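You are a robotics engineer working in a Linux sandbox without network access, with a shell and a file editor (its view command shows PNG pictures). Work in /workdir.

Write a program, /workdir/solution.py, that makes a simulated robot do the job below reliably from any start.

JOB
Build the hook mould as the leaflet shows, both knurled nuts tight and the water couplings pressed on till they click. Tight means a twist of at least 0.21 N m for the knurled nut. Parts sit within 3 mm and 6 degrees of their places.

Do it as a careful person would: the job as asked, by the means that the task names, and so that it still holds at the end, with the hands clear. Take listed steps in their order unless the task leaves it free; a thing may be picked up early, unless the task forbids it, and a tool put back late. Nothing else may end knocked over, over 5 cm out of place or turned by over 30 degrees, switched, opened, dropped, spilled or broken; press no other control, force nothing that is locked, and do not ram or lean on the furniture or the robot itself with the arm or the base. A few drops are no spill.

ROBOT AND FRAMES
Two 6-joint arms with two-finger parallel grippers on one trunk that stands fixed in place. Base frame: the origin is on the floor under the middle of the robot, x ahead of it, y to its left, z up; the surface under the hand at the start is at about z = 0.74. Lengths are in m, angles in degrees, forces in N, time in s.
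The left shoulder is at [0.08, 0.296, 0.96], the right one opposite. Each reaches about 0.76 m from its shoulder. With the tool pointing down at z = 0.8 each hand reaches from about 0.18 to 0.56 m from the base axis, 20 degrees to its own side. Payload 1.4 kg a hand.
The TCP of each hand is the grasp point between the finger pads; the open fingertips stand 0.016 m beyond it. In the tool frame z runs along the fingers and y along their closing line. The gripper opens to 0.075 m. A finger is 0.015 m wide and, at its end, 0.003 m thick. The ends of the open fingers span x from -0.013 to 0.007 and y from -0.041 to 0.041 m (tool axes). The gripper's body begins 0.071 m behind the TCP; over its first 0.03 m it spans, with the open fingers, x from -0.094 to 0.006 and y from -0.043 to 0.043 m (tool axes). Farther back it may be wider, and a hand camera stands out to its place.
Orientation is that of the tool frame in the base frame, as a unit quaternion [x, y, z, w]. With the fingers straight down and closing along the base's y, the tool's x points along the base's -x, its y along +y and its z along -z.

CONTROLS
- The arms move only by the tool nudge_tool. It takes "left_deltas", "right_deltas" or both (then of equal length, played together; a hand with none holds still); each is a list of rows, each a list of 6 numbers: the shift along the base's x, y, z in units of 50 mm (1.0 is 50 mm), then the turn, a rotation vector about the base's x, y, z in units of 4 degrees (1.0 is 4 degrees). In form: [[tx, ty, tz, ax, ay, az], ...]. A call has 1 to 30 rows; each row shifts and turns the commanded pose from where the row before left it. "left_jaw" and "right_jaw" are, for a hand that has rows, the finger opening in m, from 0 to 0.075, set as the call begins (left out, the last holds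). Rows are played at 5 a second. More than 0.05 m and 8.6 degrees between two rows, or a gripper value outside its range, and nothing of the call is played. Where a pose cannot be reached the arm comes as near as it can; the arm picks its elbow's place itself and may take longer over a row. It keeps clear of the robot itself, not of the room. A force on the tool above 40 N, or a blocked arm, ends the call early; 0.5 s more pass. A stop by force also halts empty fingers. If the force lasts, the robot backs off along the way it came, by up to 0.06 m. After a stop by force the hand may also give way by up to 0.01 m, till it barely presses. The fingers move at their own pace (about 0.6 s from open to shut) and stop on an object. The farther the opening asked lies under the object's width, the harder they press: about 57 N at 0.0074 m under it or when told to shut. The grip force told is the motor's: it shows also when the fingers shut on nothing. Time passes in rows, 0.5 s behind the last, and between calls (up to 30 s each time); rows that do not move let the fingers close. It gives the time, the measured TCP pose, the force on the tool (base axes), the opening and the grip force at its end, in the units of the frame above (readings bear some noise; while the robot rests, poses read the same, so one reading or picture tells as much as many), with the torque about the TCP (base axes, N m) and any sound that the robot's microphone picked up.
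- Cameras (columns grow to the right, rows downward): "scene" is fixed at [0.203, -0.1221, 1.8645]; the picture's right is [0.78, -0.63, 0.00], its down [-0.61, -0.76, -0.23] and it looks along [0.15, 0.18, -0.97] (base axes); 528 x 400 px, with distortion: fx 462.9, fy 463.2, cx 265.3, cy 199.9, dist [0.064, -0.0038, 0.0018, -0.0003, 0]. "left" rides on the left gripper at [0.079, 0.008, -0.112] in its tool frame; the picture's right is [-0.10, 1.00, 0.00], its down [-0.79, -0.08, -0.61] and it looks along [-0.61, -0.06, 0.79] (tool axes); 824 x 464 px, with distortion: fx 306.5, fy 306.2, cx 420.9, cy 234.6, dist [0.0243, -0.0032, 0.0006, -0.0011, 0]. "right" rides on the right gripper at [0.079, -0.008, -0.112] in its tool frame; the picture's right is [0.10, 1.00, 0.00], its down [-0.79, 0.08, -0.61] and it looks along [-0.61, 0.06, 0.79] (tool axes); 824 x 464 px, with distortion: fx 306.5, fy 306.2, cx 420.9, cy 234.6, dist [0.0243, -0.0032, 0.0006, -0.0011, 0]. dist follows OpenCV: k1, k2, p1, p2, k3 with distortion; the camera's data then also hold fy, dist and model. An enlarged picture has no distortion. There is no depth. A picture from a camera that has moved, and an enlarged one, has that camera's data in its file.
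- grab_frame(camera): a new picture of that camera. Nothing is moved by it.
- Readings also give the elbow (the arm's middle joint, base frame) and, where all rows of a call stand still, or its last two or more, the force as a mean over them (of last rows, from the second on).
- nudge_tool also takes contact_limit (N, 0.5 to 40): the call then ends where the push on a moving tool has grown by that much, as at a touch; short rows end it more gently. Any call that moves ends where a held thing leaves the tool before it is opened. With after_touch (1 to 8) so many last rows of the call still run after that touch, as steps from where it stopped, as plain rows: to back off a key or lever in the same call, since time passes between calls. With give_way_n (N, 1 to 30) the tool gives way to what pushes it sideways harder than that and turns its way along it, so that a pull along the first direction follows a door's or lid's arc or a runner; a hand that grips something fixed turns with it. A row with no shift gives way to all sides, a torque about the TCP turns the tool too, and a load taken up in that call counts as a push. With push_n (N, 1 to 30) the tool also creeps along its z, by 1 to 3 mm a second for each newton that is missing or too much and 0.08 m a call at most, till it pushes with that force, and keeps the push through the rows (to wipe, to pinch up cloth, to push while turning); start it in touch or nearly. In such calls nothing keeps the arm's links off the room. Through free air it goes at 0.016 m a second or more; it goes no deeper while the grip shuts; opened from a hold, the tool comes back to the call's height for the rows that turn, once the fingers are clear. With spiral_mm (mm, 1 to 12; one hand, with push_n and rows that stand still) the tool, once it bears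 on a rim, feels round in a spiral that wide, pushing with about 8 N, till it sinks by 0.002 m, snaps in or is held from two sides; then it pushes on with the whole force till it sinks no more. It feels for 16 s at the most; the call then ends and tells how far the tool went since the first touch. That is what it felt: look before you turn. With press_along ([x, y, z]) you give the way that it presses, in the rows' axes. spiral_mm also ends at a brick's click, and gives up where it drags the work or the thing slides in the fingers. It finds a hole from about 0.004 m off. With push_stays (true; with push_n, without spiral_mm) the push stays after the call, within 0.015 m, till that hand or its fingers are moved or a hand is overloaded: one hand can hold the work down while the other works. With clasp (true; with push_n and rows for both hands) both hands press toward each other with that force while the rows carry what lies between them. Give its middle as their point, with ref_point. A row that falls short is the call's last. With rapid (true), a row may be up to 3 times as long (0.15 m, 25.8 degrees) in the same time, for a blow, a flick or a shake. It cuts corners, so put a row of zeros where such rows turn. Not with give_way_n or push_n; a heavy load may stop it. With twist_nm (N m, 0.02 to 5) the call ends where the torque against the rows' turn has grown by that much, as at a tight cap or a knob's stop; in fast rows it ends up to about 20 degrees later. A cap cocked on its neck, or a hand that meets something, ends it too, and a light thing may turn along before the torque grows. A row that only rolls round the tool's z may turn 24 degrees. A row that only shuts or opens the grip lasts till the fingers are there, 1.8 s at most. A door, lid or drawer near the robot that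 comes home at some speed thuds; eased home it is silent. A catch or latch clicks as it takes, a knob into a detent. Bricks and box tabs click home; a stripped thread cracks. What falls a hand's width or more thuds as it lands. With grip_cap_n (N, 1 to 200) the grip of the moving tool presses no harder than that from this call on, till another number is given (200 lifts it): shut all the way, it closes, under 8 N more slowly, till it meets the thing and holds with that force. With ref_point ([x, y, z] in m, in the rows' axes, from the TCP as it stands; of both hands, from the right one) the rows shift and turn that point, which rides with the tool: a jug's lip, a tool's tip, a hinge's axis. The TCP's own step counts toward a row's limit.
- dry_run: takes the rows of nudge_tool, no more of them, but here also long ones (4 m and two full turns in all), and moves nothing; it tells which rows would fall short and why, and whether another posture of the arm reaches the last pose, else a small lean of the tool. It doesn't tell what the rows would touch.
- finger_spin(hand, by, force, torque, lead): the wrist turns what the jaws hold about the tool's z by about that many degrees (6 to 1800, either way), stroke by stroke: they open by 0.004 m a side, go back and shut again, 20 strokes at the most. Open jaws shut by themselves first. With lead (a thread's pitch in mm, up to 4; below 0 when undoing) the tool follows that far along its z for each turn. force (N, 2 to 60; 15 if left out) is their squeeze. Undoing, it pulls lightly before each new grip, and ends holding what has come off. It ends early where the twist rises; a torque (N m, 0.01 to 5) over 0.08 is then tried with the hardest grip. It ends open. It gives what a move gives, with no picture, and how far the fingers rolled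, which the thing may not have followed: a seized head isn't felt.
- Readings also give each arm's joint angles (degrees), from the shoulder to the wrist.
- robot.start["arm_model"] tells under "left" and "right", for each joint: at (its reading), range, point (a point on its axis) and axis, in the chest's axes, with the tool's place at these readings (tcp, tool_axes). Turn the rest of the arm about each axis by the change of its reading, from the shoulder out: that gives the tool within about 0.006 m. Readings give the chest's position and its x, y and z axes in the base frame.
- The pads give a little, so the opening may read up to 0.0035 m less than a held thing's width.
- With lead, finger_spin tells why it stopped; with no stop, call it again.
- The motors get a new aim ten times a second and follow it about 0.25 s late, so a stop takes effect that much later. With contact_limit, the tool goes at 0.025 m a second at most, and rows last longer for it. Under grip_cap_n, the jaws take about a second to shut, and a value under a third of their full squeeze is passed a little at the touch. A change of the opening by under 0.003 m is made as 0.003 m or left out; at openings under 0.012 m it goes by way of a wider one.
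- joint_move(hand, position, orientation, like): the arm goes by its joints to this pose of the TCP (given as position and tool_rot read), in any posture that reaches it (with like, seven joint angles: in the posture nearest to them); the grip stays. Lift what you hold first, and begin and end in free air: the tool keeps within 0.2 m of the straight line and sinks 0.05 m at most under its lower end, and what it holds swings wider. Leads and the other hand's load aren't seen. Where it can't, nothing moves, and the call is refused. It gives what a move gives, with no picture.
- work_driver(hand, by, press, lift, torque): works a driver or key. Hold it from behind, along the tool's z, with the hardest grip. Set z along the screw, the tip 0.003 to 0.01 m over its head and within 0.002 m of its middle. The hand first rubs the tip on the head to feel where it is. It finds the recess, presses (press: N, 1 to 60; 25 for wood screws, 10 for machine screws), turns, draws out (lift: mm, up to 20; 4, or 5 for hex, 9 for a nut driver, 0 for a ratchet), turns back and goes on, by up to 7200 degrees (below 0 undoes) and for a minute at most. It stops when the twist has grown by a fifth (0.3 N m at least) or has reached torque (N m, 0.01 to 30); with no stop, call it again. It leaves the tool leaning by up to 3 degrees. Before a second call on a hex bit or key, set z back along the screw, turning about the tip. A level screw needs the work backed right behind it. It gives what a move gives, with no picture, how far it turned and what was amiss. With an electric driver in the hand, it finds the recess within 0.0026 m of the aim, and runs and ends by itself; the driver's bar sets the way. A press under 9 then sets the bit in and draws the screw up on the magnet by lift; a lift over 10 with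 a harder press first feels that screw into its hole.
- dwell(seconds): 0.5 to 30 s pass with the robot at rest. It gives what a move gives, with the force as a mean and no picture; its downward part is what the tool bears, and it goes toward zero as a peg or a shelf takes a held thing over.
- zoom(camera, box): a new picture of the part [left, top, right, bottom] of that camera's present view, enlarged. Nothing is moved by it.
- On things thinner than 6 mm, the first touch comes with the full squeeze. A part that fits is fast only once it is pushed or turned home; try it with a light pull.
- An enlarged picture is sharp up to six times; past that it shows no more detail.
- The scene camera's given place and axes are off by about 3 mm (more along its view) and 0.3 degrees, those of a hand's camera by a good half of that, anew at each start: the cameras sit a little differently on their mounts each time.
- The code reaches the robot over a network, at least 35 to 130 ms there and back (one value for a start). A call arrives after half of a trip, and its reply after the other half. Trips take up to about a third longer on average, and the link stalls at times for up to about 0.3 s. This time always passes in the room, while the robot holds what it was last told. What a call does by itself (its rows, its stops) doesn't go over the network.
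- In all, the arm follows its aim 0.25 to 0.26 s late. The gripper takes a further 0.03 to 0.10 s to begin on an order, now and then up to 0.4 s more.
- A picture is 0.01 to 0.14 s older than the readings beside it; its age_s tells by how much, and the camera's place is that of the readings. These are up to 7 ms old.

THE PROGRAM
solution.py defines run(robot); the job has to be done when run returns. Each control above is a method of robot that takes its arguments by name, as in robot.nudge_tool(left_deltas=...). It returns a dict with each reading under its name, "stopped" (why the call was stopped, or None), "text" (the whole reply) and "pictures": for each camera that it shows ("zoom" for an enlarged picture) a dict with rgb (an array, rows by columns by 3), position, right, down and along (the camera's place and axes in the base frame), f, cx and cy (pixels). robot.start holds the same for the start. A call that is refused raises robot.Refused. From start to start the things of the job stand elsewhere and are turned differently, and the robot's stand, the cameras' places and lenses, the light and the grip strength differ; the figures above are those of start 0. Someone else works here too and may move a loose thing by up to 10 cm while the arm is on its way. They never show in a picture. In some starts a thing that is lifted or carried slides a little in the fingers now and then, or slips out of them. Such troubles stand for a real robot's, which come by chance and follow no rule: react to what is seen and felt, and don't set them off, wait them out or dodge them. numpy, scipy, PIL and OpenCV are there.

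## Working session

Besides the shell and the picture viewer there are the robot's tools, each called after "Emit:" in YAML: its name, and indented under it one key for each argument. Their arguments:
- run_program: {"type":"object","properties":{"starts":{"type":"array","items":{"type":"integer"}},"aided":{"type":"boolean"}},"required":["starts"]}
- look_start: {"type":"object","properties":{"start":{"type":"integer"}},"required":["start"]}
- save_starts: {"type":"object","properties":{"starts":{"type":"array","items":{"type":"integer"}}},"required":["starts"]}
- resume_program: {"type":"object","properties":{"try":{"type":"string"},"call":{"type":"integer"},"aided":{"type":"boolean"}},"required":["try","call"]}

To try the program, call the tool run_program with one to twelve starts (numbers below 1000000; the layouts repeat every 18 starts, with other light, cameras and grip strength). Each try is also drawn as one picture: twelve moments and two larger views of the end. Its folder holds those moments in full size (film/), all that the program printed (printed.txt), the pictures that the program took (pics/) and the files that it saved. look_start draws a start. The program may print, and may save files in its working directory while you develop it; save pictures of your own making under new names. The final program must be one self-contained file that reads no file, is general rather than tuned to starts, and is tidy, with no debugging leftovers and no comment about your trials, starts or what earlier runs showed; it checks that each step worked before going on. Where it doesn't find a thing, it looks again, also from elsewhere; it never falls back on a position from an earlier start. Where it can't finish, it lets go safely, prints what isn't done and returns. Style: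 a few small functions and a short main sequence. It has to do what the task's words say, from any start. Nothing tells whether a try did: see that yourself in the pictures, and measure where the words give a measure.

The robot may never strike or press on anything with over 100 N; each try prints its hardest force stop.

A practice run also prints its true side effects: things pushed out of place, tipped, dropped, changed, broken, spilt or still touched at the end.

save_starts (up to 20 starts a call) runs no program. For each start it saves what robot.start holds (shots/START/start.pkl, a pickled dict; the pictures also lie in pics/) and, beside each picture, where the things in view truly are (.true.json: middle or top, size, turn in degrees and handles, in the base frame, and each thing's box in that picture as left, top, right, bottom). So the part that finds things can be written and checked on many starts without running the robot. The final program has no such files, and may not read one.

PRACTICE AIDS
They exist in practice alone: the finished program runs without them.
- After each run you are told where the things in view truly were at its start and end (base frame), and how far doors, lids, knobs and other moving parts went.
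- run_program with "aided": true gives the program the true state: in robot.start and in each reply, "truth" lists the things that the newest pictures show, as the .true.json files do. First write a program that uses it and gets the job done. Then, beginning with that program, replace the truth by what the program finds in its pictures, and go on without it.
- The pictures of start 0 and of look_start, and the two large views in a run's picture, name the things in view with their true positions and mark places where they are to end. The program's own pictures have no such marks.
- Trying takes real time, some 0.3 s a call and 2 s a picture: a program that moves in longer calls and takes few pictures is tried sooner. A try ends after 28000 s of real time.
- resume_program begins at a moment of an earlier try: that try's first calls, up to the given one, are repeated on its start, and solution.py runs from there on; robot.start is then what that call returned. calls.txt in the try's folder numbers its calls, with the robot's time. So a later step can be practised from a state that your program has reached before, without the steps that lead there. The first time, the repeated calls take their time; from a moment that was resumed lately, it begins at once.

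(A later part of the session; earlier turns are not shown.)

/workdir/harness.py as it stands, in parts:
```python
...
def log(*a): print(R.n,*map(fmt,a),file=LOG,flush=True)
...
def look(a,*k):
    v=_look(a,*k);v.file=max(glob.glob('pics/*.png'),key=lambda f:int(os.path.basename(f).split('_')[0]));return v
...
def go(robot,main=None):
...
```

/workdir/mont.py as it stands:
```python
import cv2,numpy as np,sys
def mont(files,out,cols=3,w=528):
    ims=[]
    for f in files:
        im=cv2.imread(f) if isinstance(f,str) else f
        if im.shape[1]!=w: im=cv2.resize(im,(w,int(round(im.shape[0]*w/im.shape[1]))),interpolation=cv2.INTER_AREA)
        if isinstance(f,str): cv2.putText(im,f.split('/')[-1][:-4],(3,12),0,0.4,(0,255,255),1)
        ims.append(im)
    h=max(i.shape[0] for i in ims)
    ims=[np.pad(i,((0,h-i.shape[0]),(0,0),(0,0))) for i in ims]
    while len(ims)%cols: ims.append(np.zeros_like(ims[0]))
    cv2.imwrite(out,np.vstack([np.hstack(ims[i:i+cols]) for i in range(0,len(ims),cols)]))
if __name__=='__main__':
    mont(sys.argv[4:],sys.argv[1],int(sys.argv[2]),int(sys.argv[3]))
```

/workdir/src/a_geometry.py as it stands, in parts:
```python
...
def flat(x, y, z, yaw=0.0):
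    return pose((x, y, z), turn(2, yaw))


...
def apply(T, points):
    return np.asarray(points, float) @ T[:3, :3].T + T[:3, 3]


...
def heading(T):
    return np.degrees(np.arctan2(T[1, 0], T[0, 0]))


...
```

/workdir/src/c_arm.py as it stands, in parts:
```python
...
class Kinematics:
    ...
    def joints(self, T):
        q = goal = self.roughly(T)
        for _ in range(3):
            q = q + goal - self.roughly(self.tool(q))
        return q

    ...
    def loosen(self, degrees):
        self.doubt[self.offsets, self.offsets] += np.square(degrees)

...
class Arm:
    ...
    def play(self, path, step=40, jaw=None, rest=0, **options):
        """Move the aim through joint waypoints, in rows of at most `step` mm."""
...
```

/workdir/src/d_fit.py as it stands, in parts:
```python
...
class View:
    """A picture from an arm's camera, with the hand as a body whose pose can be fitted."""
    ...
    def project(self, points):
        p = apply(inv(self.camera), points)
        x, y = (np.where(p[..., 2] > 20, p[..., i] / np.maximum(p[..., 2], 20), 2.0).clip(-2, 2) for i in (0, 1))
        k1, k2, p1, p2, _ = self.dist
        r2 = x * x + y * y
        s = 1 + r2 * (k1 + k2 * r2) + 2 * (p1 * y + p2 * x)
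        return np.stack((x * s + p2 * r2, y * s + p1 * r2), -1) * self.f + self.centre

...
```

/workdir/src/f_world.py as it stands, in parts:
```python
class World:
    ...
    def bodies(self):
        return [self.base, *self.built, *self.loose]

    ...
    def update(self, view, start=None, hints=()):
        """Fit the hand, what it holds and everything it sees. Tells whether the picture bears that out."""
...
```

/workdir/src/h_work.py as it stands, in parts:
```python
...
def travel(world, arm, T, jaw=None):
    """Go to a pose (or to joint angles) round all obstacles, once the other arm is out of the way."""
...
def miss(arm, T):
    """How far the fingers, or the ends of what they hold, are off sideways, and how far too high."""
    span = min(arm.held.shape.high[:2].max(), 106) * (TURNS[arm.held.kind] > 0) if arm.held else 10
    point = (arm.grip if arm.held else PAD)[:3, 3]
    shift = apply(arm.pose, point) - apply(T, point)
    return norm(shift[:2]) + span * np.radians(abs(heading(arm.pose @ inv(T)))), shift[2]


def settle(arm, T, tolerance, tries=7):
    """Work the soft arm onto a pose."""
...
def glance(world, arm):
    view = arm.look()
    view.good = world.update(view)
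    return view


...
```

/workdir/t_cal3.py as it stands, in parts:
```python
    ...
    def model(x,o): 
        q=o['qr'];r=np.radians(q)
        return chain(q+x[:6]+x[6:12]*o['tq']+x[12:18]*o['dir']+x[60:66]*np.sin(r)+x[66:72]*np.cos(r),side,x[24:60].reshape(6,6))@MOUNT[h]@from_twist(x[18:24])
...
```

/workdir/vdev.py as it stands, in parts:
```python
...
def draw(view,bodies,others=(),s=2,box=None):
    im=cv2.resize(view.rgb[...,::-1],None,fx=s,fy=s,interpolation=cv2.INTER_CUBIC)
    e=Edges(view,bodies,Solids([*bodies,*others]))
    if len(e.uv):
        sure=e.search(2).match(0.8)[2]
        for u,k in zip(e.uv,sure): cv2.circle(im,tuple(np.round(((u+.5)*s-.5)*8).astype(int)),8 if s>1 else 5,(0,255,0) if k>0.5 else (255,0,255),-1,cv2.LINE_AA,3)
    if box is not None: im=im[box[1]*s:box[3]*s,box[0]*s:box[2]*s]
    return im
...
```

```bash
cd /workdir; cat src/h_work.py; cat harness.py vdev.py lg.py sh.py
```

```text
# ---------------------------------------------------------------- handling parts

def travel(world, arm, T, jaw=None):
    """Go to a pose (or to joint angles) round all obstacles, once the other arm is out of the way."""
    for other in world.arms:
        if other is not arm and norm(other.aim - parking(other)) > 1:
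            other.play(route(world, other, parking(other), other.gap))
    if norm(arm.aim - arm.q) > 4:
        arm.aim = arm.q
    path = route(world, arm, arm.model.joints(T) if T.ndim == 2 else T, max(arm.gap, jaw or 0))
    arm.play([q + (arm.aim - arm.q) * bool(arm.held) for q in path], jaw=jaw)


def parking(arm):
    return np.array([30 * arm.side, -20, 75, 85, 0, 0.0])


def miss(arm, T):
    """How far the fingers, or the ends of what they hold, are off sideways, and how far too high."""
    span = min(arm.held.shape.high[:2].max(), 106) * (TURNS[arm.held.kind] > 0) if arm.held else 10
    point = (arm.grip if arm.held else PAD)[:3, 3]
    shift = apply(arm.pose, point) - apply(T, point)
    return norm(shift[:2]) + span * np.radians(abs(heading(arm.pose @ inv(T)))), shift[2]


def settle(arm, T, tolerance, tries=7):
    """Work the soft arm onto a pose."""
    goal = arm.model.joints(T)
    for _ in range(tries):
        aside, above = miss(arm, T)
        if aside < tolerance and abs(above) < tolerance + 0.5:
            break
        arm.play([arm.aim + (goal - arm.q) * (1 if norm(goal - arm.q) > 1.5 else 0.8)], step=15)


def glance(world, arm):
    view = arm.look()
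    view.good = world.update(view)
    return view


def survey(world, arm):
    views = []
    for x, y, yaw in ((250, 90, 0), (250, 370, 0), (380, 390, 0), (430, 420, -90), (430, 220, -90), (360, 110, 0)):
        arm.play([arm.model.joints(flat(x, y * arm.side, 980, yaw * arm.side) @ DOWN)], jaw=0)
        views.append(arm.look())
    arm.play([parking(arm)])
    return world.calibrate([views[i] for i in (5, 1, 2, 0, 4, 3)])


def pick(world, move):
    arm, body = move.arm, move.body
    planned, gap = body.pose, move.width + 11
    travel(world, arm, raised(planned @ move.grasp, HOVER), jaw=gap)
    body.sigma = max(body.sigma, 2.5)
    view = glance(world, arm)
    if not view.good or (body.share or 0) < 0.55:
        world.search(view)
        raise Trouble(f"the {body.kind} is not where it was")
    for height, tolerance in ((18, 1.5), (0, 0.9)):
        if not TURNS[body.kind] and lean(body.stance) < 1:
            body.pose = pose(body.pose[:3, 3], planned[:3, :3])
        settle(arm, raised(body.pose @ move.grasp, height), tolerance)
        if height:
            glance(world, arm)
    arm.jaw(0, GRIP.get(body.kind, 200))
    if not 0.25 * move.width < arm.gap < move.width + 2.5:
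        let_go(world, arm, gap, HOVER)
        raise Trouble(f"the fingers missed the {body.kind}")
    arm.model.loosen(0.1)
    body.sigma = 2
    view = arm.look()
    world.update(view, hints=[Hint(body, (9, 0.3, 9, 9, 9, 9), inv(move.grasp), view.hand, move.grasp @ PAD)])
    world.loose.remove(body)
    arm.held, arm.grip, body.sigma = body, inv(view.hand.pose) @ body.pose, 0.4
    arm.unloaded = arm.model.errors.copy(), arm.model.doubt.copy()
    arm.model.loosen(0.03 + body.shape.high[0] / 600)


def let_go(world, arm, gap, rise):
    """Open the fingers without a jerk and draw them straight up."""
    arm.play([arm.q], step=15)
    if arm.held:
        arm.held, (arm.model.errors, arm.model.doubt) = None, arm.unloaded
    arm.jaw(gap)
    T = arm.pose
    arm.play([arm.model.joints(raised(T, h)).clip(LOW, HIGH) for h in np.linspace(0, rise, 5)[1:]], step=15)


def lower(arm, T, top, bottom, tolerance):
    """Let the held part down from `top` to `bottom` above its place. Gives the height at which it stays."""
    height = top
    while height > bottom:
        height = max(height - (3 if top - height < 8 else 8), bottom)
        arm.play([arm.aim + arm.model.joints(raised(T, height)) - arm.q], step=10)
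        NOTE("   lower", height, miss(arm, T))  #D
        if miss(arm, T)[1] > height + 4:
            break
    return miss(arm, T)[1]


def wiggle(arm, T):
    """Rub the held part round on what stops it, ever wider, till it sinks."""
    start = miss(arm, T)[1]
    centre = arm.model.joints(raised(T, start - 6)) + arm.sag
    at = T @ arm.grip
    twist = min(2.0, 120 / arm.held.shape.high[:2].max()) * (TURNS[arm.held.kind] > 0)
    for radius in (2.5, 4, 5.5):
        swings = [flat(radius * np.cos(a), radius * np.sin(a), 0, twist * np.sin(2.5 * a)) for a in np.arange(1, 17) * np.pi / 4]
        arm.play([centre + arm.model.roughly(at @ s @ inv(at) @ T) - arm.model.roughly(T) for s in swings] + [centre], step=15)
        NOTE("   wiggle", radius, miss(arm, T))  #D
        if miss(arm, T)[1] < start - 2.5:
            return True
    return False


def line_up(world, arm, target, height, tolerance):
    """Bring the held part over its place, by sight."""
    for above in (height + 8, height, height):
        settle(arm, raised(target() @ inv(arm.grip), above), tolerance + (above - height) / 8)
        view = glance(world, arm)
        if view.good and (arm.held.share or 0) > 0.45:
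            arm.grip = inv(view.hand.pose) @ arm.held.pose
        NOTE("   lined", above, miss(arm, target() @ inv(arm.grip)))  #D
        if above == height and miss(arm, target() @ inv(arm.grip))[0] < tolerance:
            break
    settle(arm, raised(target() @ inv(arm.grip), height), tolerance)
    arm.sag = arm.aim - arm.q


def put_in(world, move, seat):
    arm, body = move.arm, move.body
    tolerance = PLAY.get(body.kind, 0.9)

    def target():
        return seat.nearest(move.goal)

    settle(arm, raised(arm.pose, 25), 3)
    side = target() @ inv(arm.grip) @ pose((0, 45 * (body.shape.high[0] > 50), 0))
    travel(world, arm, raised(side, seat.entry + 18))
    glance(world, arm)
    for attempt in range(4):
        line_up(world, arm, target, seat.entry + 2.5, tolerance)
        T = target() @ inv(arm.grip)
        height = lower(arm, T, seat.entry + 2.5, -5, tolerance)
        while height > 2.5 and wiggle(arm, T):
            height = lower(arm, T, miss(arm, T)[1], -5, tolerance)
        arm.model.loosen(0.1)
        glance(world, arm)
        NOTE("   ended", height, to_twist(inv(target()) @ body.pose))  #D
        if height < 2.5:
            break
    else:
        raise Trouble(f"the {body.kind} does not go in")
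    world.built[body] = seat
    let_go(world, arm, move.width + 7, 45)
    glance(world, arm)
    NOTE("   seated", body.share, to_twist(inv(target()) @ body.pose))  #D


def put_down(world, move):
    arm, body = move.arm, move.body
    T = move.goal @ inv(arm.grip)
    if move.drags:
        arm.play([arm.model.joints(P @ inv(arm.grip)) for P in between(body.pose, move.goal, 12)], step=10)
    else:
        settle(arm, raised(arm.pose, 25), 3)
        travel(world, arm, raised(T, 25))
        glance(world, arm)
        settle(arm, raised(T, 6), 2)
        lower(arm, T, 6, -4, 2)
    body.pose, body.stance, body.sigma = arm.pose @ arm.grip, move.stance, 3
    body.pose = body.footing() @ body.stance
    world.loose.append(body)
    let_go(world, arm, move.width + 9, 45)
    glance(world, arm)


GRIP = {"spring": 20}
PLAY = {"insert": 0.5, "runner bar": 0.5, "bush": 0.6, "ring": 0.6}
STEPS = (  # part, the part that carries it, its places on that, height above them of the first touch
    ("spacer", "base", [flat(k * POST, 0, 16) for k in (-1, 1)], 82),
    ("ejector plate", "base", [flat(0, 0, 16)], 30),
    ("spring", "base", [flat(k * GUIDE, 0, 26) for k in (-1, 1)], 18),
    ("pocket plate", "base", [flat(0, 0, 46)], 52),
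    ("insert", "pocket plate", [flat(x, 0, 10, 180 * (x < 0)) for x in POCKETS], 15),
    ("runner bar", "pocket plate", [flat(0, 0, 10)], 6),
    ("cover plate", "base", [flat(0, 0, 72)], 26),
    ("nut", "base", [flat(k * POST, 0, 84) for k in (-1, 1)], 14),
    ("bush", "cover plate", [flat(0, 0, 0.5)], 11.5),
    ("ring", "bush", [flat(0, 0, 11.5)], 18.5),
    ("coupling", "cover plate", [flat(k * NIPPLE, 0, 12) for k in (-1, 1)], 10),
)


def open_seats(world, kind, carrier, places, entry):
    anchor = next(b for b in world.bodies() if b.kind == carrier)
    taken = [seat.place for seat in world.built.values()]
    return [Seat(kind, anchor, place, entry) for place in places if not any(place is t for t in taken)]


def choose(world, seats):
    goals = [T for seat in seats for T in seat.poses()]
    bodies = [b for b in world.loose if b.kind == seats[0].kind]
    move = min((Planner(world, b, goals, seats[0].entry + 20).best() for b in bodies), key=lambda m: m.cost)
    return move, min(seats, key=lambda s: norm((s.poses()[0] - move.goal)[:3, 3]))


def build(world, step):
    for _ in range(4 * len(step[2]) + 4):
        seats = open_seats(world, *step)
        if not seats:
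            return True
        MARK(world, step[0])  #D
        try:
            move, seat = choose(world, seats)
            PLAN(world, move)  #D
            pick(world, move)
            put_in(world, move, seat) if move.stance is None else put_down(world, move)
        except Trouble as trouble:
            print(trouble)
            if any(arm.held for arm in world.arms): return False  #D
    return False


def assemble(world):
    for step in STEPS:
        if not build(world, step):
            return


def run(robot):
    world = World([Arm(robot, name) for name in ("left", "right")])
    world.arms[1].play([parking(world.arms[1])], jaw=0)
    for arm in world.arms:
        survey(world, arm) or survey(world, arm)
    assemble(world)
from vdev import *
import vdev
class Counted:
    def __init__(s,robot): s.robot,s.n,s.start,s.Refused,s.time,s.truth=robot,0,robot.start,robot.Refused,0,[]
    def __getattr__(s,name):
        def call(**k):
            r=getattr(s.robot,name)(**k);s.n+=1
            s.time=r.get('time_s',s.time)
            if r.get('truth') is not None and name=='grab_frame': s.truth=r['truth']
            if r.get('stopped') or 'short' in r['text'] or 'ound' in r['text'] or name not in('nudge_tool','grab_frame'): log('  !',name,r.get('stopped'),brief(r['text']))
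            return r
        return call
def brief(t): return ' | '.join(l for l in t.split('\n') if not l.startswith(('left_','right_','chest','time_s')))[:400]
def fmt(x): return f'{x:.2f}' if isinstance(x,float) else '('+' '.join(f'{v:.1f}' for v in x)+')' if isinstance(x,(tuple,np.ndarray)) else str(x)
def log(*a): print(R.n,*map(fmt,a),file=LOG,flush=True)
def true_pose(w,b):
    T=R.truth['things'] if isinstance(R.truth,dict) else R.truth
    if not T: return ''
    base=[t for t in T if t['name']=='mould base'];B=getattr(w,'tb',None)
    if base: B=w.tb=flat(base[0]['centre'][0]*1e3,base[0]['centre'][1]*1e3,TABLE,base[0]['yaw'])
    if B is None: return ''
    G=min((w.base.pose@flat(0,0,0,a)@inv(B) for a in (0,180)),key=lambda G:abs(heading(G)))
    c=apply(b.pose,(0,0,b.shape.high[2]/2));L=[(apply(G,np.array(t['centre'])*1e3)-c,t) for t in T if NAMES.get(t['name'])==b.kind]
    if not L: return ''
    d,t=min(L,key=lambda x:norm(x[0]));return 'true'+fmt(np.r_[d,(t['yaw']+heading(G)-heading(b.pose)+90)%180-90 if TURNS[b.kind] else 0,t['tilt']-lean(b.pose)])
def seen(w,view,bodies,res,share):
    b=view.arm.held or getattr(w,'focus',None);a=view.arm
    log('  look',a.name[0],f'{share:.2f}/{sum(res.seen.values()):.0f}','hand',to_twist(inv(a.model.tool(view.q))@view.hand.pose),*([b.kind,f'{res.share[b]:.2f}/{res.seen[b]:.0f}',true_pose(w,b)] if b in bodies else []),*[f'{x.kind}:{res.share[x]:.2f}' for x in bodies if res.share[x]<0.45 and res.seen[x]>10])
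    VIEWS.append(dict(n=R.n,arm=a.name,q=view.q,gap=a.gap,mount=a.mount,hand=view.hand.pose,held=a.held and bodies.index(a.held),bodies=[(x.kind,x.pose,x.stance) for x in bodies],file=getattr(view,'file',None)))
    cv2.imwrite(f'ov/{R.n:04d}.jpg',draw(view,bodies,[view.hand],2))
def mark(w,k):
    save_world(w,f'w_{R.n}.pkl');log('MARK',k,f't={R.time:.0f} cpu={time.process_time():.0f}')
def plan(w,m):
    w.focus=m.body;H=m.body.pose@m.grasp
    log('PLAN',m.arm.name,m.body.kind,m.body.pose[:2,3],'cost',float(m.cost),'w',m.width,'tilt',round(180-lean(H)),'to',m.goal[:2,3],'stage' if m.stance is not None else '', 'tilt',round(180-lean(m.goal@m.grasp)))
def call(a):
    FT.append((R.n,a.name,a.aim.copy(),a.q.copy(),a.reply[a.name+'_ft_force'],a.reply[a.name+'_moment'],a.held and a.held.kind))
    if np.abs(a.aim-a.q).max()>5: log('  lag',a.aim-a.q,a.q)
FT=[];VIEWS=[]
_look=Arm.look
def look(a,*k):
    v=_look(a,*k);v.file=max(glob.glob('pics/*.png'),key=lambda f:int(os.path.basename(f).split('_')[0]));return v
Arm.look=look
def go(robot,main=None):
    global R,LOG
    R=Counted(robot);LOG=open('log.txt','w');os.makedirs('ov',exist_ok=True)
    vdev.NOTE,vdev.SEEN,vdev.MARK,vdev.PLAN,vdev.CALL=log,seen,mark,plan,call
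    vdev.print=lambda *a:(log('PRINT',*a),print(R.n,*a))
    try:
        if robot.start.get('time_s',1)>0:
            f=open('/workdir/tmp/resume.txt').read().strip()
            R.n=int(f[:-4].split('_')[-1]);log('resume',f);w=load_world('/workdir/'+f,R)
            (main or vdev.assemble)(w)
        else: vdev.run(R)
    finally: pickle.dump(FT,open('ft.pkl','wb'));pickle.dump(VIEWS,open('views.pkl','wb'));log('END cpu',time.process_time())
import os
os.environ['OMP_NUM_THREADS']=os.environ['OPENBLAS_NUM_THREADS']='1'
import sys,json,pickle,glob,time,copy
def FOUND(*a): pass
def SEEN(*a): pass
def CALL(*a): pass
def NOTE(*a): pass
def MARK(*a): pass
def PLAN(*a): pass
for _f in sorted(glob.glob('/workdir/src/*.py')): exec(compile(open(_f).read(),_f,'exec'))
from mont import mont
np.set_printoptions(precision=2,suppress=True,linewidth=200)
NAMES={'water coupling':'coupling','mould base':'base','spacer block':'spacer','return spring':'spring','ejector plate':'ejector plate','pocket plate':'pocket plate','cavity insert':'insert','runner bar':'runner bar','cover plate':'cover plate','sprue bush':'bush','locating ring':'ring','knurled nut':'nut'}
def truth(i):
    return [Body(NAMES[t['name']],flat(t['centre'][0]*1e3,t['centre'][1]*1e3,TABLE,t['yaw'])) for t in json.load(open(f'/workdir/shots/{i%18}/pics/000_scene.true.json'))['things']]
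def load(f):
    p=json.load(open(f+'.json')); p={k:(np.array(v) if isinstance(v,list) else v) for k,v in p.items()}
    p['rgb']=cv2.imread(f+'.png')[...,::-1].copy(); return p
def draw(view,bodies,others=(),s=2,box=None):
    im=cv2.resize(view.rgb[...,::-1],None,fx=s,fy=s,interpolation=cv2.INTER_CUBIC)
    e=Edges(view,bodies,Solids([*bodies,*others]))
    if len(e.uv):
        sure=e.search(2).match(0.8)[2]
        for u,k in zip(e.uv,sure): cv2.circle(im,tuple(np.round(((u+.5)*s-.5)*8).astype(int)),8 if s>1 else 5,(0,255,0) if k>0.5 else (255,0,255),-1,cv2.LINE_AA,3)
    if box is not None: im=im[box[1]*s:box[3]*s,box[0]*s:box[2]*s]
    return im
PAL=np.array([(120,90,60),(200,200,200),(0,200,255),(0,0,255),(255,0,0),(0,0,0)],np.uint8)
def survey_log(d):
    L=pickle.load(open(d+'/log.pkl','rb'));F=sorted(glob.glob(d+'/pics/*t.png'))[2:]
    for l,f in zip(L,F): l['pic']['rgb']=cv2.imread(f)[...,::-1].copy()
    return L
def fake_arm(name):
    a=Arm.__new__(Arm);a.name=name;a.side=1 if name=='left' else -1;a.model=Kinematics(a.side);a.mount=from_twist(MOUNTS[name]);a.held=a.grip=None;return a
def survey_views(d):
    arms={n:fake_arm(n) for n in ('left','right')};V=[]
    for a in arms.values():
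        a.q=parking(a);a.gap=74.9;a.find_mount(View(load(d+'/pics/000_'+a.name),a))
    for l in survey_log(d):
        a=arms[l['hand']];a.q=l['q'];a.gap=l['gap'];V.append(View(l['pic'],a))
    return arms,V
import io
class _P(pickle.Pickler):
    def persistent_id(self,o):
        if isinstance(o,Shape): return next((k for k,v in SHAPES.items() if v is o),'hand')
        if type(o).__name__ in('Counted','Robot'): return 'robot'
        if isinstance(o,dict) and 'stopped' in o: return 'reply'
        if isinstance(o,np.ndarray) and o.shape==(4,4):
            for i,s in enumerate(STEPS):
                for j,p in enumerate(s[2]):
                    if p is o: return f'place {i} {j}'
def save_world(w,f): _P(open(f,'wb')).dump(w)
def load_world(f,robot=None):
    u=pickle.Unpickler(open(f,'rb'))
    u.persistent_load=lambda k: robot if k=='robot' else (robot and robot.start) if k=='reply' else STEPS[int(k.split()[1])][2][int(k.split()[2])] if k.startswith('place') else SHAPES.get(k)
    return u.load()
import sys,glob,re
# lg.py run [from [to]] [-v]: condensed log
a=[x for x in sys.argv[1:] if x[0]!='-'];d=sorted(glob.glob(f'runs/*{a[0]}'))[-1];lo,hi=(list(map(int,a[1:]))+[0,99999][len(a)-1:])
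prev=None
for l in open(d+'/log.txt'):
    n=int(l.split()[0]) if l.split()[0].isdigit() else lo
    if not lo<=n<=hi: continue
    if '-v' not in sys.argv:
        if re.match(r'\d+ +(lower|lined|lag)',l): continue
        m=re.match(r'\d+ +look . ([\d.]+)/\d+ hand \([^)]*\)(?: [a-z ]+ ([\d.]+)/)?',l)
        if m and float(m[1])>0.55 and float(m[2] or 1)>0.55 and '-l' not in sys.argv: continue
    print(re.sub(' +',' ',l.rstrip())[:230])
import sys,glob,pickle,cv2
from mont import mont
# sh.py run n1 n2 .. [-r raw] [-f full] : overlays of the looks nearest to these calls
a=[x for x in sys.argv[1:] if x[0]!='-'];d=sorted(glob.glob(f'runs/*{a[0]}'))[-1];V=pickle.load(open(d+'/views.pkl','rb'));ims=[]
for n in a[1:]:
    v=min(V,key=lambda v:abs(v['n']-int(n.rstrip('r'))))
    im=cv2.resize(cv2.imread(d+'/'+v['file']),None,fx=2,fy=2,interpolation=cv2.INTER_CUBIC) if n[-1]=='r' or '-r' in sys.argv else cv2.imread(f"{d}/ov/{v['n']:04d}.jpg")
    im=im if '-f' in sys.argv else im[120:680,440:1240].copy();cv2.putText(im,str(v['n']),(8,28),0,1,(0,255,255),2);ims.append(im)
mont(ims,'tmp/z.png',2 if len(ims)<5 else 3,750 if len(ims)<5 else 560)
```

```bash
cd /workdir; ls; ls runs/019_start0 runs/019_start0/pics | head -80; cat solution.py; cat mont.py
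```

```text
__pycache__
dev.py
harness.py
kin.py
kin0.py
lg.py
meas.py
mont.py
pics
reach.py
runs
sh.py
shapes_dev.py
shots
solution.py
src
start0
t_base.py
t_cal.py
t_cal2.py
t_cal3.py
t_dims.py
t_find.py
t_finger.py
t_fr.py
t_lag.py
t_leaf.py
t_map.py
t_mount.py
t_mount2.py
t_plan.py
t_wb.py
t_why.py
t_world.py
t_zoom.py
tmp
vdev.py
runs/019_start0:
calls.txt
film
film.png
ft.pkl
log.txt
ov
pics
printed.txt
solution.py
views.pkl
z_a.png
z_b.png
z_c.png
z_d.png
z_e.png
zo_a.png
zo_b.png
zo_c.png
zo_d.png
zo_e.png

runs/019_start0/pics:
272_left.json
272_left.png
273_left.json
273_left.png
274_zoom.json
274_zoom.png
276_left.json
276_left.png
277_zoom.json
277_zoom.png
279_left.json
279_left.png
283_left.json
283_left.png
287_left.json
287_left.png
291_left.json
291_left.png
296_left.json
296_left.png
303_left.json
303_left.png
308_left.json
308_left.png
313_left.json
313_left.png
314_zoom.json
314_zoom.png
319_left.json
319_left.png
321_left.json
321_left.png
323_left.json
323_left.png
325_left.json
325_left.png
327_left.json
327_left.png
328_left.json
328_left.png
329_zoom.json
329_zoom.png
334_left.json
334_left.png
335_zoom.json
335_zoom.png
import sys
sys.path.insert(0,'/workdir')
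import harness
from harness import *
def zoom(w,arm,point,half=50,name=None):
    v=arm.look();w.update(v);u=v.project(np.array(point));box=[int(u[0]-half),int(u[1]-half*.563),int(u[0]+half),int(u[1]+half*.563)]
    z=View(arm.robot.zoom(camera=arm.name,box=box)['pictures']['zoom'],arm);z.hand=v.hand
    cv2.imwrite(f'z_{name}.png',z.rgb[...,::-1]);cv2.imwrite(f'zo_{name}.png',draw(z,w.bodies()+([arm.held] if arm.held else []),[z.hand],1));return z
def main(w):
    arm=w.arms[0];P=next(b for b in w.built if b.kind=='pocket plate')
    zoom(w,arm,apply(P.pose,(-20,0,12)),75,'a')
    travel(w,arm,flat(*apply(P.pose,(-29,0,95)),heading(P.pose)-90+(180 if heading(P.pose)<0 else 0))@DOWN@pose((10,0,0)),jaw=75)
    zoom(w,arm,apply(P.pose,(-29,0,12)),68,'b')
    seats=open_seats(w,*STEPS[4]);move,seat=choose(w,seats);plan(w,move);pick(w,move);b=move.body
    target=lambda:seat.nearest(move.goal)
    settle(arm,raised(arm.pose,25),3);travel(w,arm,raised(target()@inv(arm.grip),33));glance(w,arm)
    line_up(w,arm,target,17.5,0.5);zoom(w,arm,apply(b.pose,(0,0,0)),100,'c');T=target()@inv(arm.grip)
    lower(arm,T,17.5,-5,0.5);glance(w,arm);q=arm.q
    for d in (10,20,30,45):
        arm.play([arm.model.joints(raised(T,-d))+arm.sag],step=8,rest=2);arm.model.loosen(.2);glance(w,arm)
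        log('press',d,miss(arm,T),np.array(arm.reply['left_ft_force']),to_twist(inv(target())@b.pose),[(t['centre'],t['tilt']) for t in harness.R.truth if 'insert' in t['name'] and t['centre'][2]>.78])
    zoom(w,arm,apply(b.pose,(0,0,8)),100,'d')
    w.built[b]=seat;arm.play([q]);let_go(w,arm,56,45);zoom(w,arm,apply(b.pose,(0,0,8)),68,'e')
def run(robot): harness.go(robot,main)
import cv2,numpy as np,sys
def mont(files,out,cols=3,w=528):
    ims=[]
    for f in files:
        im=cv2.imread(f) if isinstance(f,str) else f
        if im.shape[1]!=w: im=cv2.resize(im,(w,int(round(im.shape[0]*w/im.shape[1]))),interpolation=cv2.INTER_AREA)
        if isinstance(f,str): cv2.putText(im,f.split('/')[-1][:-4],(3,12),0,0.4,(0,255,255),1)
        ims.append(im)
    h=max(i.shape[0] for i in ims)
    ims=[np.pad(i,((0,h-i.shape[0]),(0,0),(0,0))) for i in ims]
    while len(ims)%cols: ims.append(np.zeros_like(ims[0]))
    cv2.imwrite(out,np.vstack([np.hstack(ims[i:i+cols]) for i in range(0,len(ims),cols)]))
if __name__=='__main__':
    mont(sys.argv[4:],sys.argv[1],int(sys.argv[2]),int(sys.argv[3]))
```

View /workdir/start0/pics/000_scene.png

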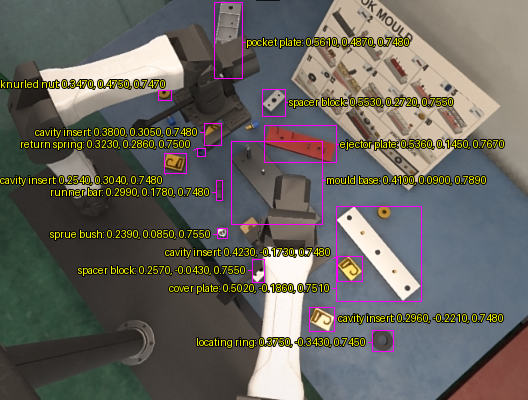

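```bash
cd /workdir; python3 mont.py tmp/z.png 2 824 runs/019_start0/z_b.png runs/019_start0/zo_b.png runs/019_start0/z_c.png runs/019_start0/zo_c.png; ls pics tmp | head -80
```

```text
pics:

tmp:
a.txt
b.txt
cal.pkl
resume.txt
scenes0.png
scenes1.png
sets.pkl
world0.pkl
world1.pkl
world10.pkl
world11.pkl
world12.pkl
world13.pkl
world14.pkl
world15.pkl
world16.pkl
world17.pkl
world2.pkl
world3.pkl
world4.pkl
world5.pkl
world6.pkl
world7.pkl
world8.pkl
world9.pkl
z.png
z12.png
z14.png
```

View /workdir/tmp/z.png

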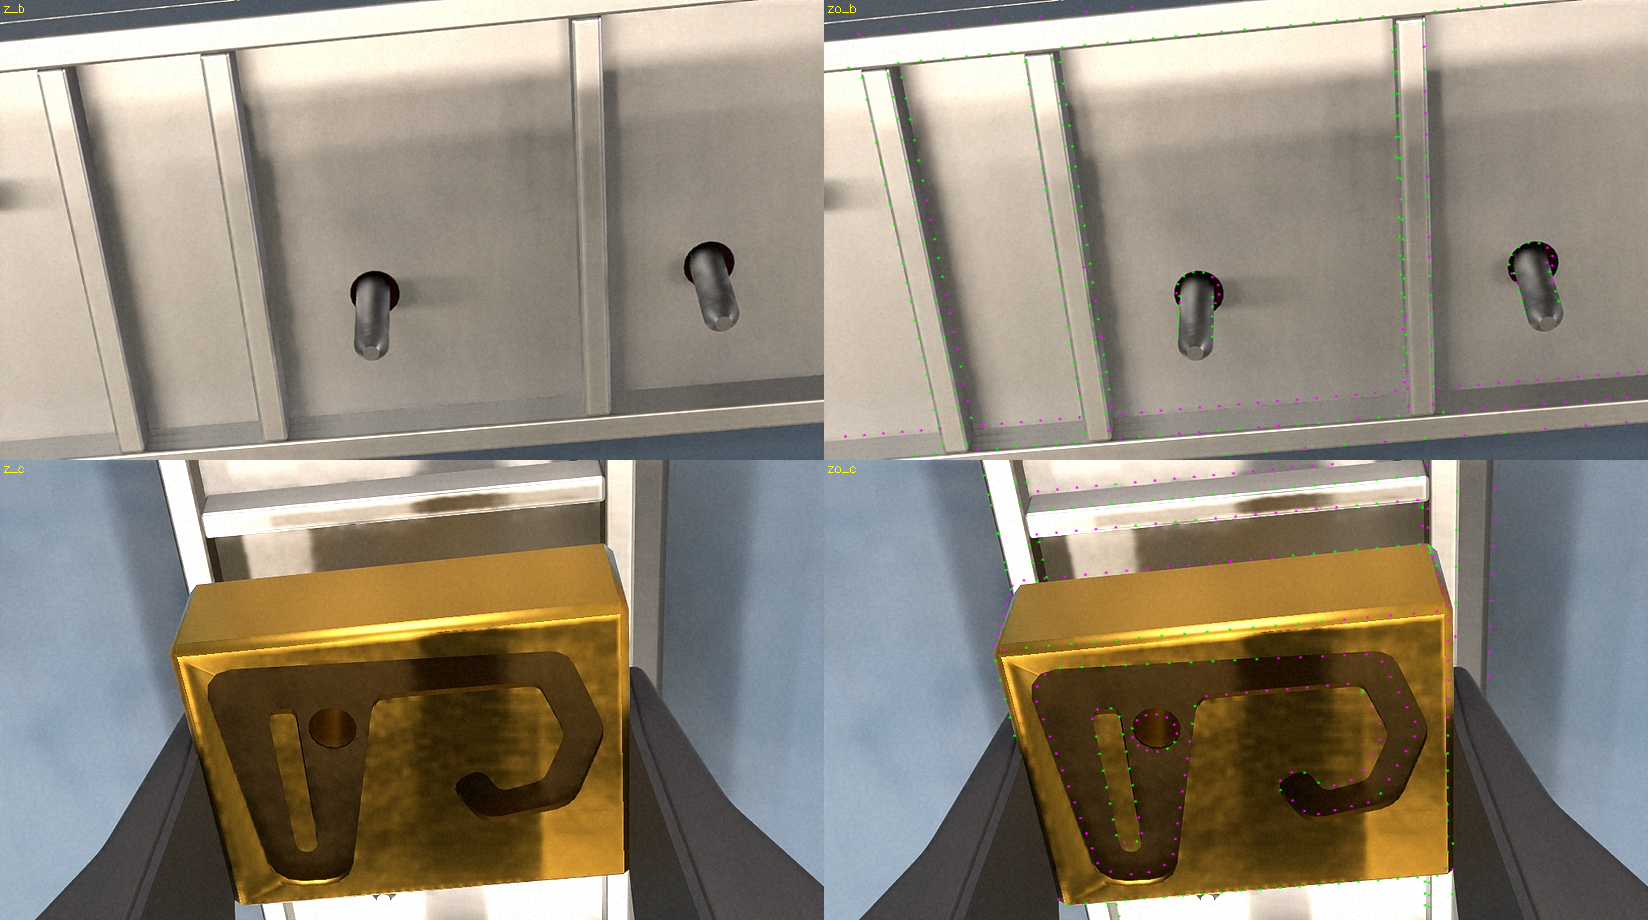

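```bash
cd /workdir; python3 lg.py 018_start0 238 480 -v -l | cut -c1-170 | head -150; ls runs/018_start0
```

```text
238 look l 0.72/875 hand (-1.0 0.5 0.1 -0.1 0.1 0.1) pocket plate 0.74/475 true(0.2 -0.2 -0.2 0.1 -0.1)
238 seated 0.74 (-0.2 -0.2 0.2 -0.0 -0.1 -0.1)
238 MARK insert t=277 cpu=23
238 PLAN left insert (243.9 304.1) cost 0.85 w 48 tilt 0 to (415.5 71.0) tilt 0
240 look l 0.71/709 hand (-0.5 -0.8 -0.7 0.2 0.1 -0.3) insert 0.78/145 true(-0.3 -0.7 0.0 0.8 0.0)
242 look l 0.60/596 hand (1.4 0.2 0.2 -0.0 0.2 0.2) insert 0.74/174 true(-0.1 -0.6 0.0 1.2 0.0) ejector plate:0.41 spring:0.44
245 look l 0.62/526 hand (-0.2 0.7 -0.4 -0.0 -0.0 -0.1) insert 0.73/178 true(-0.2 -0.7 0.0 1.5 0.0)
249 look l 0.70/846 hand (0.4 0.1 1.2 0.0 0.0 -0.1) insert 0.60/179 true(-0.1 1.9 1.1 0.9 -0.4)
253 look l 0.71/862 hand (-0.3 -0.4 0.5 0.1 0.0 0.0) insert 0.64/178 true(0.4 1.5 0.9 1.1 0.8)
253 lined 25.50 (0.9 24.8)
261 look l 0.69/871 hand (-0.3 0.1 -0.2 -0.0 -0.1 0.0) insert 0.65/178 true(0.0 0.9 1.4 0.9 0.6) insert:0.32
261 lined 17.50 (0.5 17.4)
262 lower 14.50 (1.1 12.9)
263 lower 11.50 (0.4 11.5)
264 lower 8.50 (0.2 8.5)
265 lower 0.50 (1.2 3.0)
266 lower -5 (0.9 2.0)
267 look l 0.70/846 hand (-0.8 -0.7 -0.4 -0.0 0.1 0.2) insert 0.61/178 true(0.3 0.7 1.4 1.3 0.9) insert:0.39
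267 ended 2.00 (1.2 -0.1 2.5 0.1 -0.0 -0.3)
271 look l 0.75/843 hand (-0.1 0.1 1.1 0.1 0.0 0.1) insert 0.65/155 true(0.8 1.2 4.2 1.5 0.2)
271 seated 0.65 (1.5 -0.0 0.5 -0.2 0.9 -0.4)
271 MARK insert t=314 cpu=27
271 PLAN right insert (317.9 -219.2) cost 1.22 w 48 tilt 10 to (417.3 31.2) tilt 10
274 look r 0.71/959 hand (1.9 -0.4 -0.5 0.2 0.3 0.1) insert 0.76/151 true(0.6 0.0 0.0 0.8 0.0) nut:0.25
278 look r 0.67/936 hand (0.1 0.7 -0.3 -0.0 0.1 -0.2) insert 0.73/173 true(0.5 0.5 0.0 1.0 0.0)
287 look r 0.64/945 hand (0.1 -0.7 0.1 0.0 0.1 0.2) insert 0.71/179 true(0.3 1.7 0.0 1.0 0.0) insert:0.39 cover plate:0.43 insert:0.43
291 look r 0.62/897 hand (1.3 0.7 3.8 -0.4 0.6 0.0) insert 0.66/176 true(-0.5 -1.2 0.9 0.7 0.8) wooden block:0.31 coupling:0.11
296 look r 0.65/911 hand (-0.6 1.2 0.6 -0.0 0.1 -0.1) insert 0.67/177 true(-0.4 -0.9 1.2 0.6 0.5) coupling:0.05
296 lined 25.50 (1.9 23.6)
302 look r 0.64/923 hand (-0.6 0.2 -0.2 0.1 -0.1 -0.1) insert 0.66/174 true(-0.4 -1.3 1.4 0.0 0.7)
302 lined 17.50 (0.7 17.5)
305 look r 0.64/909 hand (-0.1 -0.2 0.1 0.1 -0.0 -0.1) insert 0.64/170 true(0.4 -1.2 2.0 0.0 0.7)
305 lined 17.50 (0.6 16.9)
313 lower 14.50 (0.8 14.1)
314 lower 11.50 (0.8 13.7)
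315 lower 8.50 (1.7 10.1)
316 lower 0.50 (1.6 3.3)
317 lower -5 (2.4 0.5)
318 look r 0.61/914 hand (0.6 -0.7 -0.7 0.1 -0.1 0.3) insert 0.70/147 true(0.3 -0.8 1.6 0.2 0.3) insert:0.40 insert:0.25
318 ended 0.46 (-1.4 0.1 1.4 0.4 0.6 -0.1)
322 look r 0.69/965 hand (0.2 1.3 5.3 -0.3 0.4 -0.2) insert 0.74/142 true(0.2 -0.4 2.3 -0.0 0.9)
322 seated 0.74 (-0.9 0.2 0.4 -0.0 0.1 0.0)
322 MARK insert t=370 cpu=31
322 PLAN left insert (370.4 314.8) cost 1.84 w 48 tilt 30 to (409.2 168.1) tilt 30
325 look l 0.67/610 hand (-0.2 1.5 -0.9 -0.3 0.1 0.1) insert 0.73/158 true(-1.0 -0.9 0.0 -0.5 0.0) insert:0.21
329 look l 0.63/526 hand (0.5 -0.3 0.1 0.0 0.1 -0.1) insert 0.76/158 true(-1.3 -0.7 0.0 -0.4 0.0) insert:0.13
333 look l 0.63/452 hand (0.2 -0.3 0.0 0.0 0.1 -0.0) insert 0.73/155 true(-1.1 -0.3 0.0 -1.1 0.0)
338 look l 0.66/858 hand (0.3 -0.3 0.3 -0.0 -0.0 -0.3) insert 0.74/155 true(-0.2 1.8 1.1 -1.3 -0.4) insert:0.38
342 look l 0.65/864 hand (-0.3 -0.4 0.3 0.1 -0.0 0.1) insert 0.74/150 true(0.2 1.1 0.7 -1.1 -0.0) insert:0.40 insert:0.41 insert:0.45
342 lined 25.50 (1.1 25.5)
350 look l 0.64/849 hand (-0.4 -0.2 0.6 0.0 -0.0 0.1) insert 0.71/150 true(-0.1 2.0 0.7 -1.1 -0.3) insert:0.35 insert:0.41
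350 lined 17.50 (1.1 16.4)
358 look l 0.65/844 hand (0.7 0.4 -0.5 -0.1 0.1 -0.2) insert 0.73/150 true(0.1 2.2 0.9 -1.1 0.8) insert:0.39
358 lined 17.50 (1.1 19.2)
362 lower 14.50 (1.2 15.8)
363 lower 11.50 (1.1 13.2)
364 lower 8.50 (0.8 12.9)
365 wiggle 2.50 (1.1 5.6)
366 lower 2.56 (0.4 5.5)
367 lower -0.44 (2.7 3.9)
368 wiggle 2.50 (2.8 1.9)
369 wiggle 4 (3.0 0.9)
370 lower -2.10 (2.7 0.7)
371 lower -5 (2.4 0.4)
372 look l 0.65/847 hand (-0.6 0.1 -0.7 -0.1 -0.0 0.0) insert 0.69/103 true(-0.4 1.7 0.9 -1.1 -0.1)
372 ended 0.43 (-2.6 0.1 0.9 -0.1 0.9 0.3)
376 look l 0.67/876 hand (-1.5 -0.9 0.4 0.1 -0.1 0.0) insert 0.72/133 true(-0.3 0.2 1.5 0.0 0.7)
376 seated 0.72 (-0.3 -0.2 0.4 -0.0 -0.2 -1.0)
376 MARK insert t=436 cpu=35
376 PLAN left insert (443.7 -163.5) cost 5.32 w 48 tilt 50 to (412.1 128.8) tilt 50
378 look l 0.67/553 hand (-1.6 0.0 0.9 0.0 0.0 0.1) insert 0.76/166 true(-0.4 1.8 0.0 -0.3 0.0) ring:0.18 nut:0.36
386 look l 0.68/491 hand (0.8 -0.1 -0.1 0.0 0.1 0.1) insert 0.74/140 true(-1.2 1.6 0.0 0.4 0.0) ring:0.29 nut:0.39
391 look l 0.68/407 hand (0.9 -1.0 -0.2 0.1 -0.1 -0.1) insert 0.75/132 true(-1.1 1.4 0.0 0.3 0.0) ring:0.31
397 look l 0.68/766 hand (1.4 0.9 -0.4 -0.3 -0.0 -0.1) insert 0.63/132 true(-0.0 1.5 0.1 -0.0 -0.4) insert:0.41
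399 look l 0.64/652 hand (0.3 -1.2 0.8 0.2 -0.0 -0.2) insert 0.52/124 true(-0.4 0.3 0.9 -0.7 -0.6)
399 lined 25.50 (2.7 24.3)
407 look l 0.62/639 hand (0.1 0.1 -0.2 -0.1 0.0 -0.1) insert 0.51/124 true(-0.1 0.5 0.6 -0.2 -0.2)
407 lined 17.50 (0.9 17.6)
409 look l 0.65/629 hand (0.3 0.2 -0.3 -0.0 0.0 -0.1) insert 0.64/116 true(-0.1 0.4 -0.1 -0.2 -0.4)
409 lined 17.50 (0.7 17.5)
417 lower 14.50 (0.5 15.3)
418 lower 11.50 (0.7 11.2)
419 lower 8.50 (0.8 7.6)
420 lower 0.50 (0.3 4.6)
421 wiggle 2.50 (1.5 2.2)
422 wiggle 4 (1.7 1.3)
423 lower -1.74 (1.8 0.7)
424 lower -4.74 (1.2 0.3)
425 look l 0.65/627 hand (-0.7 0.2 0.2 0.0 -0.2 0.1) insert 0.66/50 true(-0.1 1.7 0.3 0.1 0.4)
425 ended 0.30 (-1.5 0.2 1.0 0.0 0.5 -0.1)
429 look l 0.65/836 hand (2.1 0.2 -0.3 -0.2 0.1 -0.3) insert 0.80/125 true(-0.3 -0.2 0.5 -0.3 -0.9) insert:0.43
429 seated 0.80 (0.1 -0.3 0.0 0.7 0.5 0.4)
429 MARK runner bar t=502 cpu=38
429 PLAN left runner bar (297.1 180.6) cost 2.09 w 48 tilt 10 to (413.8 99.8) tilt 10
431 look l 0.65/839 hand (-1.0 -0.1 0.0 -0.0 -0.1 -0.1) runner bar 0.65/72 true(0.6 -0.6 0.0 -1.1 0.0) insert:0.44 insert:0.41 nut:0.31
436 look l 0.64/512 hand (-0.6 -0.9 -0.2 0.1 -0.1 0.2) runner bar 0.61/84 true(0.1 -0.8 0.0 -1.1 0.0)
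439 look l 0.64/444 hand (0.9 -0.3 0.2 -0.0 0.2 0.1) runner bar 0.59/78 true(0.5 -0.9 0.0 -0.6 0.0)
443 look l 0.65/898 hand (2.2 0.9 -0.4 -0.1 0.2 -0.3) runner bar 0.58/78 true(-0.2 0.6 1.6 0.3 -0.2) insert:0.41 cover plate:0.32 ring:0.32
445 look l 0.66/910 hand (-1.1 -1.1 0.4 0.1 -0.1 0.3) runner bar 0.58/78 true(0.1 -0.4 1.4 -0.8 -0.1) insert:0.42
445 lined 16.50 (1.8 16.3)
453 look l 0.68/906 hand (0.2 0.2 0.2 0.0 0.0 -0.0) runner bar 0.67/56 true(0.0 -0.8 1.2 -0.3 -0.3)
453 lined 8.50 (1.1 7.5)
456 look l 0.68/895 hand (0.6 0.2 0.0 -0.0 0.0 -0.1) runner bar 0.70/57 true(-0.6 -0.5 1.3 -0.1 -0.2)
456 lined 8.50 (0.8 8.4)
458 lower 5.50 (1.9 9.0)
459 lower 2.50 (0.4 3.3)
460 lower -0.50 (0.6 2.8)
461 lower -5 (0.3 1.5)
462 look l 0.68/913 hand (0.5 0.7 -0.9 -0.1 0.0 -0.0) runner bar 0.72/54 true(-0.6 -0.4 1.4 0.0 0.6)
462 ended 1.55 (0.5 -0.5 2.4 -0.3 0.2 0.2)
466 look l 0.70/939 hand (1.5 1.3 0.7 -0.0 0.1 -0.1) runner bar 0.75/54 true(-1.5 1.0 2.6 -4.3 5.5)
466 seated 0.75 (-0.5 0.4 0.1 0.4 -2.5 4.5)
466 MARK cover plate t=539 cpu=41
466 PLAN right cover plate (522.2 -169.1) cost 1.34 w 56.00 tilt 30 to (413.9 99.8) tilt 30
469 look r 0.66/491 hand (-0.9 0.1 -2.1 0.2 0.2 -0.0) cover plate 0.83/111 true(-0.7 -0.2 1.0 0.4 0.0) insert:0.39
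471 look r 0.63/430 hand (-0.1 0.2 0.0 0.0 0.1 -0.1) cover plate 0.81/131 true(-0.4 -0.0 1.0 0.4 0.0) insert:0.37 runner bar:0.40
478 look r 0.61/323 hand (-0.4 0.4 0.8 -0.0 0.0 -0.2) cover plate 0.80/132 true(-0.0 0.4 1.0 0.3 0.0) pocket plate:0.41 insert:0.41 insert:0.30
calls.txt
film
film.png
ft.pkl
log.txt
ov
pics
printed.txt
solution.py
views.pkl
w_114.pkl
w_147.pkl
w_175.pkl
w_205.pkl
w_238.pkl
w_27.pkl
w_271.pkl
w_322.pkl
w_376.pkl
w_429.pkl
w_466.pkl
w_68.pkl
```

```bash
cd /workdir; echo runs/018_start0/w_466.pkl > tmp/resume.txt
cat > solution.py <<'EOF'
import sys
sys.path.insert(0,'/workdir')
import harness
from harness import *
def zoom(w,arm,point,half=50,name=None):
    v=arm.look();w.update(v);u=v.project(np.array(point));box=[int(u[0]-half),int(u[1]-half*.563),int(u[0]+half),int(u[1]+half*.563)]
    pic=arm.robot.zoom(camera=arm.name,box=box)['pictures']['zoom'];z=View(pic,arm);z.hand=v.hand
    pickle.dump(dict(pic=pic,camera=z.camera,bodies=[(b.kind,b.pose) for b in w.bodies()]),open(f'z_{name}.pkl','wb'))
    cv2.imwrite(f'z_{name}.png',z.rgb[...,::-1]);cv2.imwrite(f'zo_{name}.png',draw(z,w.bodies()+([arm.held] if arm.held else []),[z.hand],1));return z
def tr(): return [(t['name'][:3],*(np.array(t['centre'])*1000).round().astype(int).tolist(),t['yaw'],t['tilt']) for t in harness.R.truth if t['centre'][2]>.78 and t['name'][:2] in ('ca','ru','po','ej')]
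def main(w):
    arm=w.arms[0];P=next(b for b in w.built if b.kind=='pocket plate')
    H=lambda x,z,y=0,a=0:flat(*apply(P.pose,(x,y,z)),heading(P.pose)-90+a+(180 if heading(P.pose)<0 else 0))@DOWN
    travel(w,arm,H(-29,100),jaw=75);zoom(w,arm,apply(P.pose,(-29,0,22)),100,'a');log(str(tr()))
    travel(w,arm,H(-29,100,0,90),jaw=75);zoom(w,arm,apply(P.pose,(-29,0,22)),100,'b')
    for x in (-29,-69):
        travel(w,arm,H(x,26+16+15),jaw=0);glance(w,arm);settle(arm,H(x,26+16+8),1);sag=arm.aim-arm.q
        for d in (3,-5,-12,-20,-30):
            arm.play([arm.model.joints(H(x,42+d))+sag],step=8,rest=2);arm.model.loosen(.2);glance(w,arm)
            log('press',x,d,miss(arm,H(x,42)),np.array(arm.reply['left_ft_force']),str(tr()))
        arm.play([arm.q]);arm.play([arm.model.joints(H(x,70))])
    travel(w,arm,H(-29,100),jaw=75);zoom(w,arm,apply(P.pose,(-29,0,22)),100,'c');log(str(tr()))
def run(robot): harness.go(robot,main)
EOF
```

```text
(no output)
```

Emit:
resume_program:
  try: "018_start0"
  call: 466
  aided: true

```text
start 0: the program ran to its end; ended at 583 s after 42 calls; force stops 0; side effects: none; picture: runs/020_start0/film.png
truly, at the start (base frame, m): mould base middle [0.41, 0.09, 0.789], turned -90.0 degrees; spacer block middle [0.553, 0.272, 0.755], turned -82.0 degrees; return spring middle [0.323, 0.286, 0.75], turned 169.0 degrees; spacer block middle [0.257, -0.043, 0.755], turned -83.0 degrees; return spring middle [0.36, -0.1, 0.75], turned 154.0 degrees; ejector plate middle [0.536, 0.145, 0.767], turned 124.0 degrees; pocket plate middle [0.561, 0.487, 0.748], turned 45.0 degrees; cavity insert middle [0.254, 0.304, 0.748], turned 38.0 degrees; cavity insert middle [0.38, 0.305, 0.748], turned 118.0 degrees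; cavity insert middle [0.423, -0.173, 0.748], turned -179.0 degrees; cavity insert middle [0.296, -0.221, 0.748], turned -155.0 degrees; runner bar middle [0.299, 0.178, 0.748], turned 143.0 degrees; cover plate middle [0.502, -0.186, 0.751], turned -91.0 degrees; sprue bush middle [0.239, 0.085, 0.755], turned 87.0 degrees; locating ring middle [0.375, -0.343, 0.745], turned -124.0 degrees; knurled nut middle [0.347, 0.475, 0.747], turned -21.0 degrees
truly, at the end (base frame, m): mould base middle [0.41, 0.09, 0.789], turned -90.0 degrees; spacer block middle [0.41, -0.016, 0.771], turned -90.0 degrees; spacer block middle [0.409, 0.196, 0.771], turned -90.0 degrees; ejector plate middle [0.41, 0.09, 0.783], turned 90.0 degrees; pocket plate middle [0.41, 0.09, 0.794], turned -90.0 degrees; cavity insert middle [0.41, 0.061, 0.808], turned -89.0 degrees; cavity insert middle [0.41, 0.159, 0.804], turned 89.0 degrees; cavity insert middle [0.41, 0.119, 0.804], turned 90.0 degrees; cavity insert middle [0.41, 0.021, 0.807], turned -90.0 degrees; runner bar middle [0.408, 0.09, 0.807], turned 90.0 degrees; cover plate middle [0.502, -0.186, 0.751], turned -91.0 degrees; sprue bush middle [0.239, 0.085, 0.755], turned 87.0 degrees; locating ring middle [0.375, -0.343, 0.745], turned -124.0 degrees; water coupling middle [0.47, 0.259, 0.749], turned 169.0 degrees; knurled nut middle [0.58, -0.123, 0.747], turned -83.0 degrees; bush holder middle [0.3, 0.05, 0.749], turned -90.0 degrees
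```

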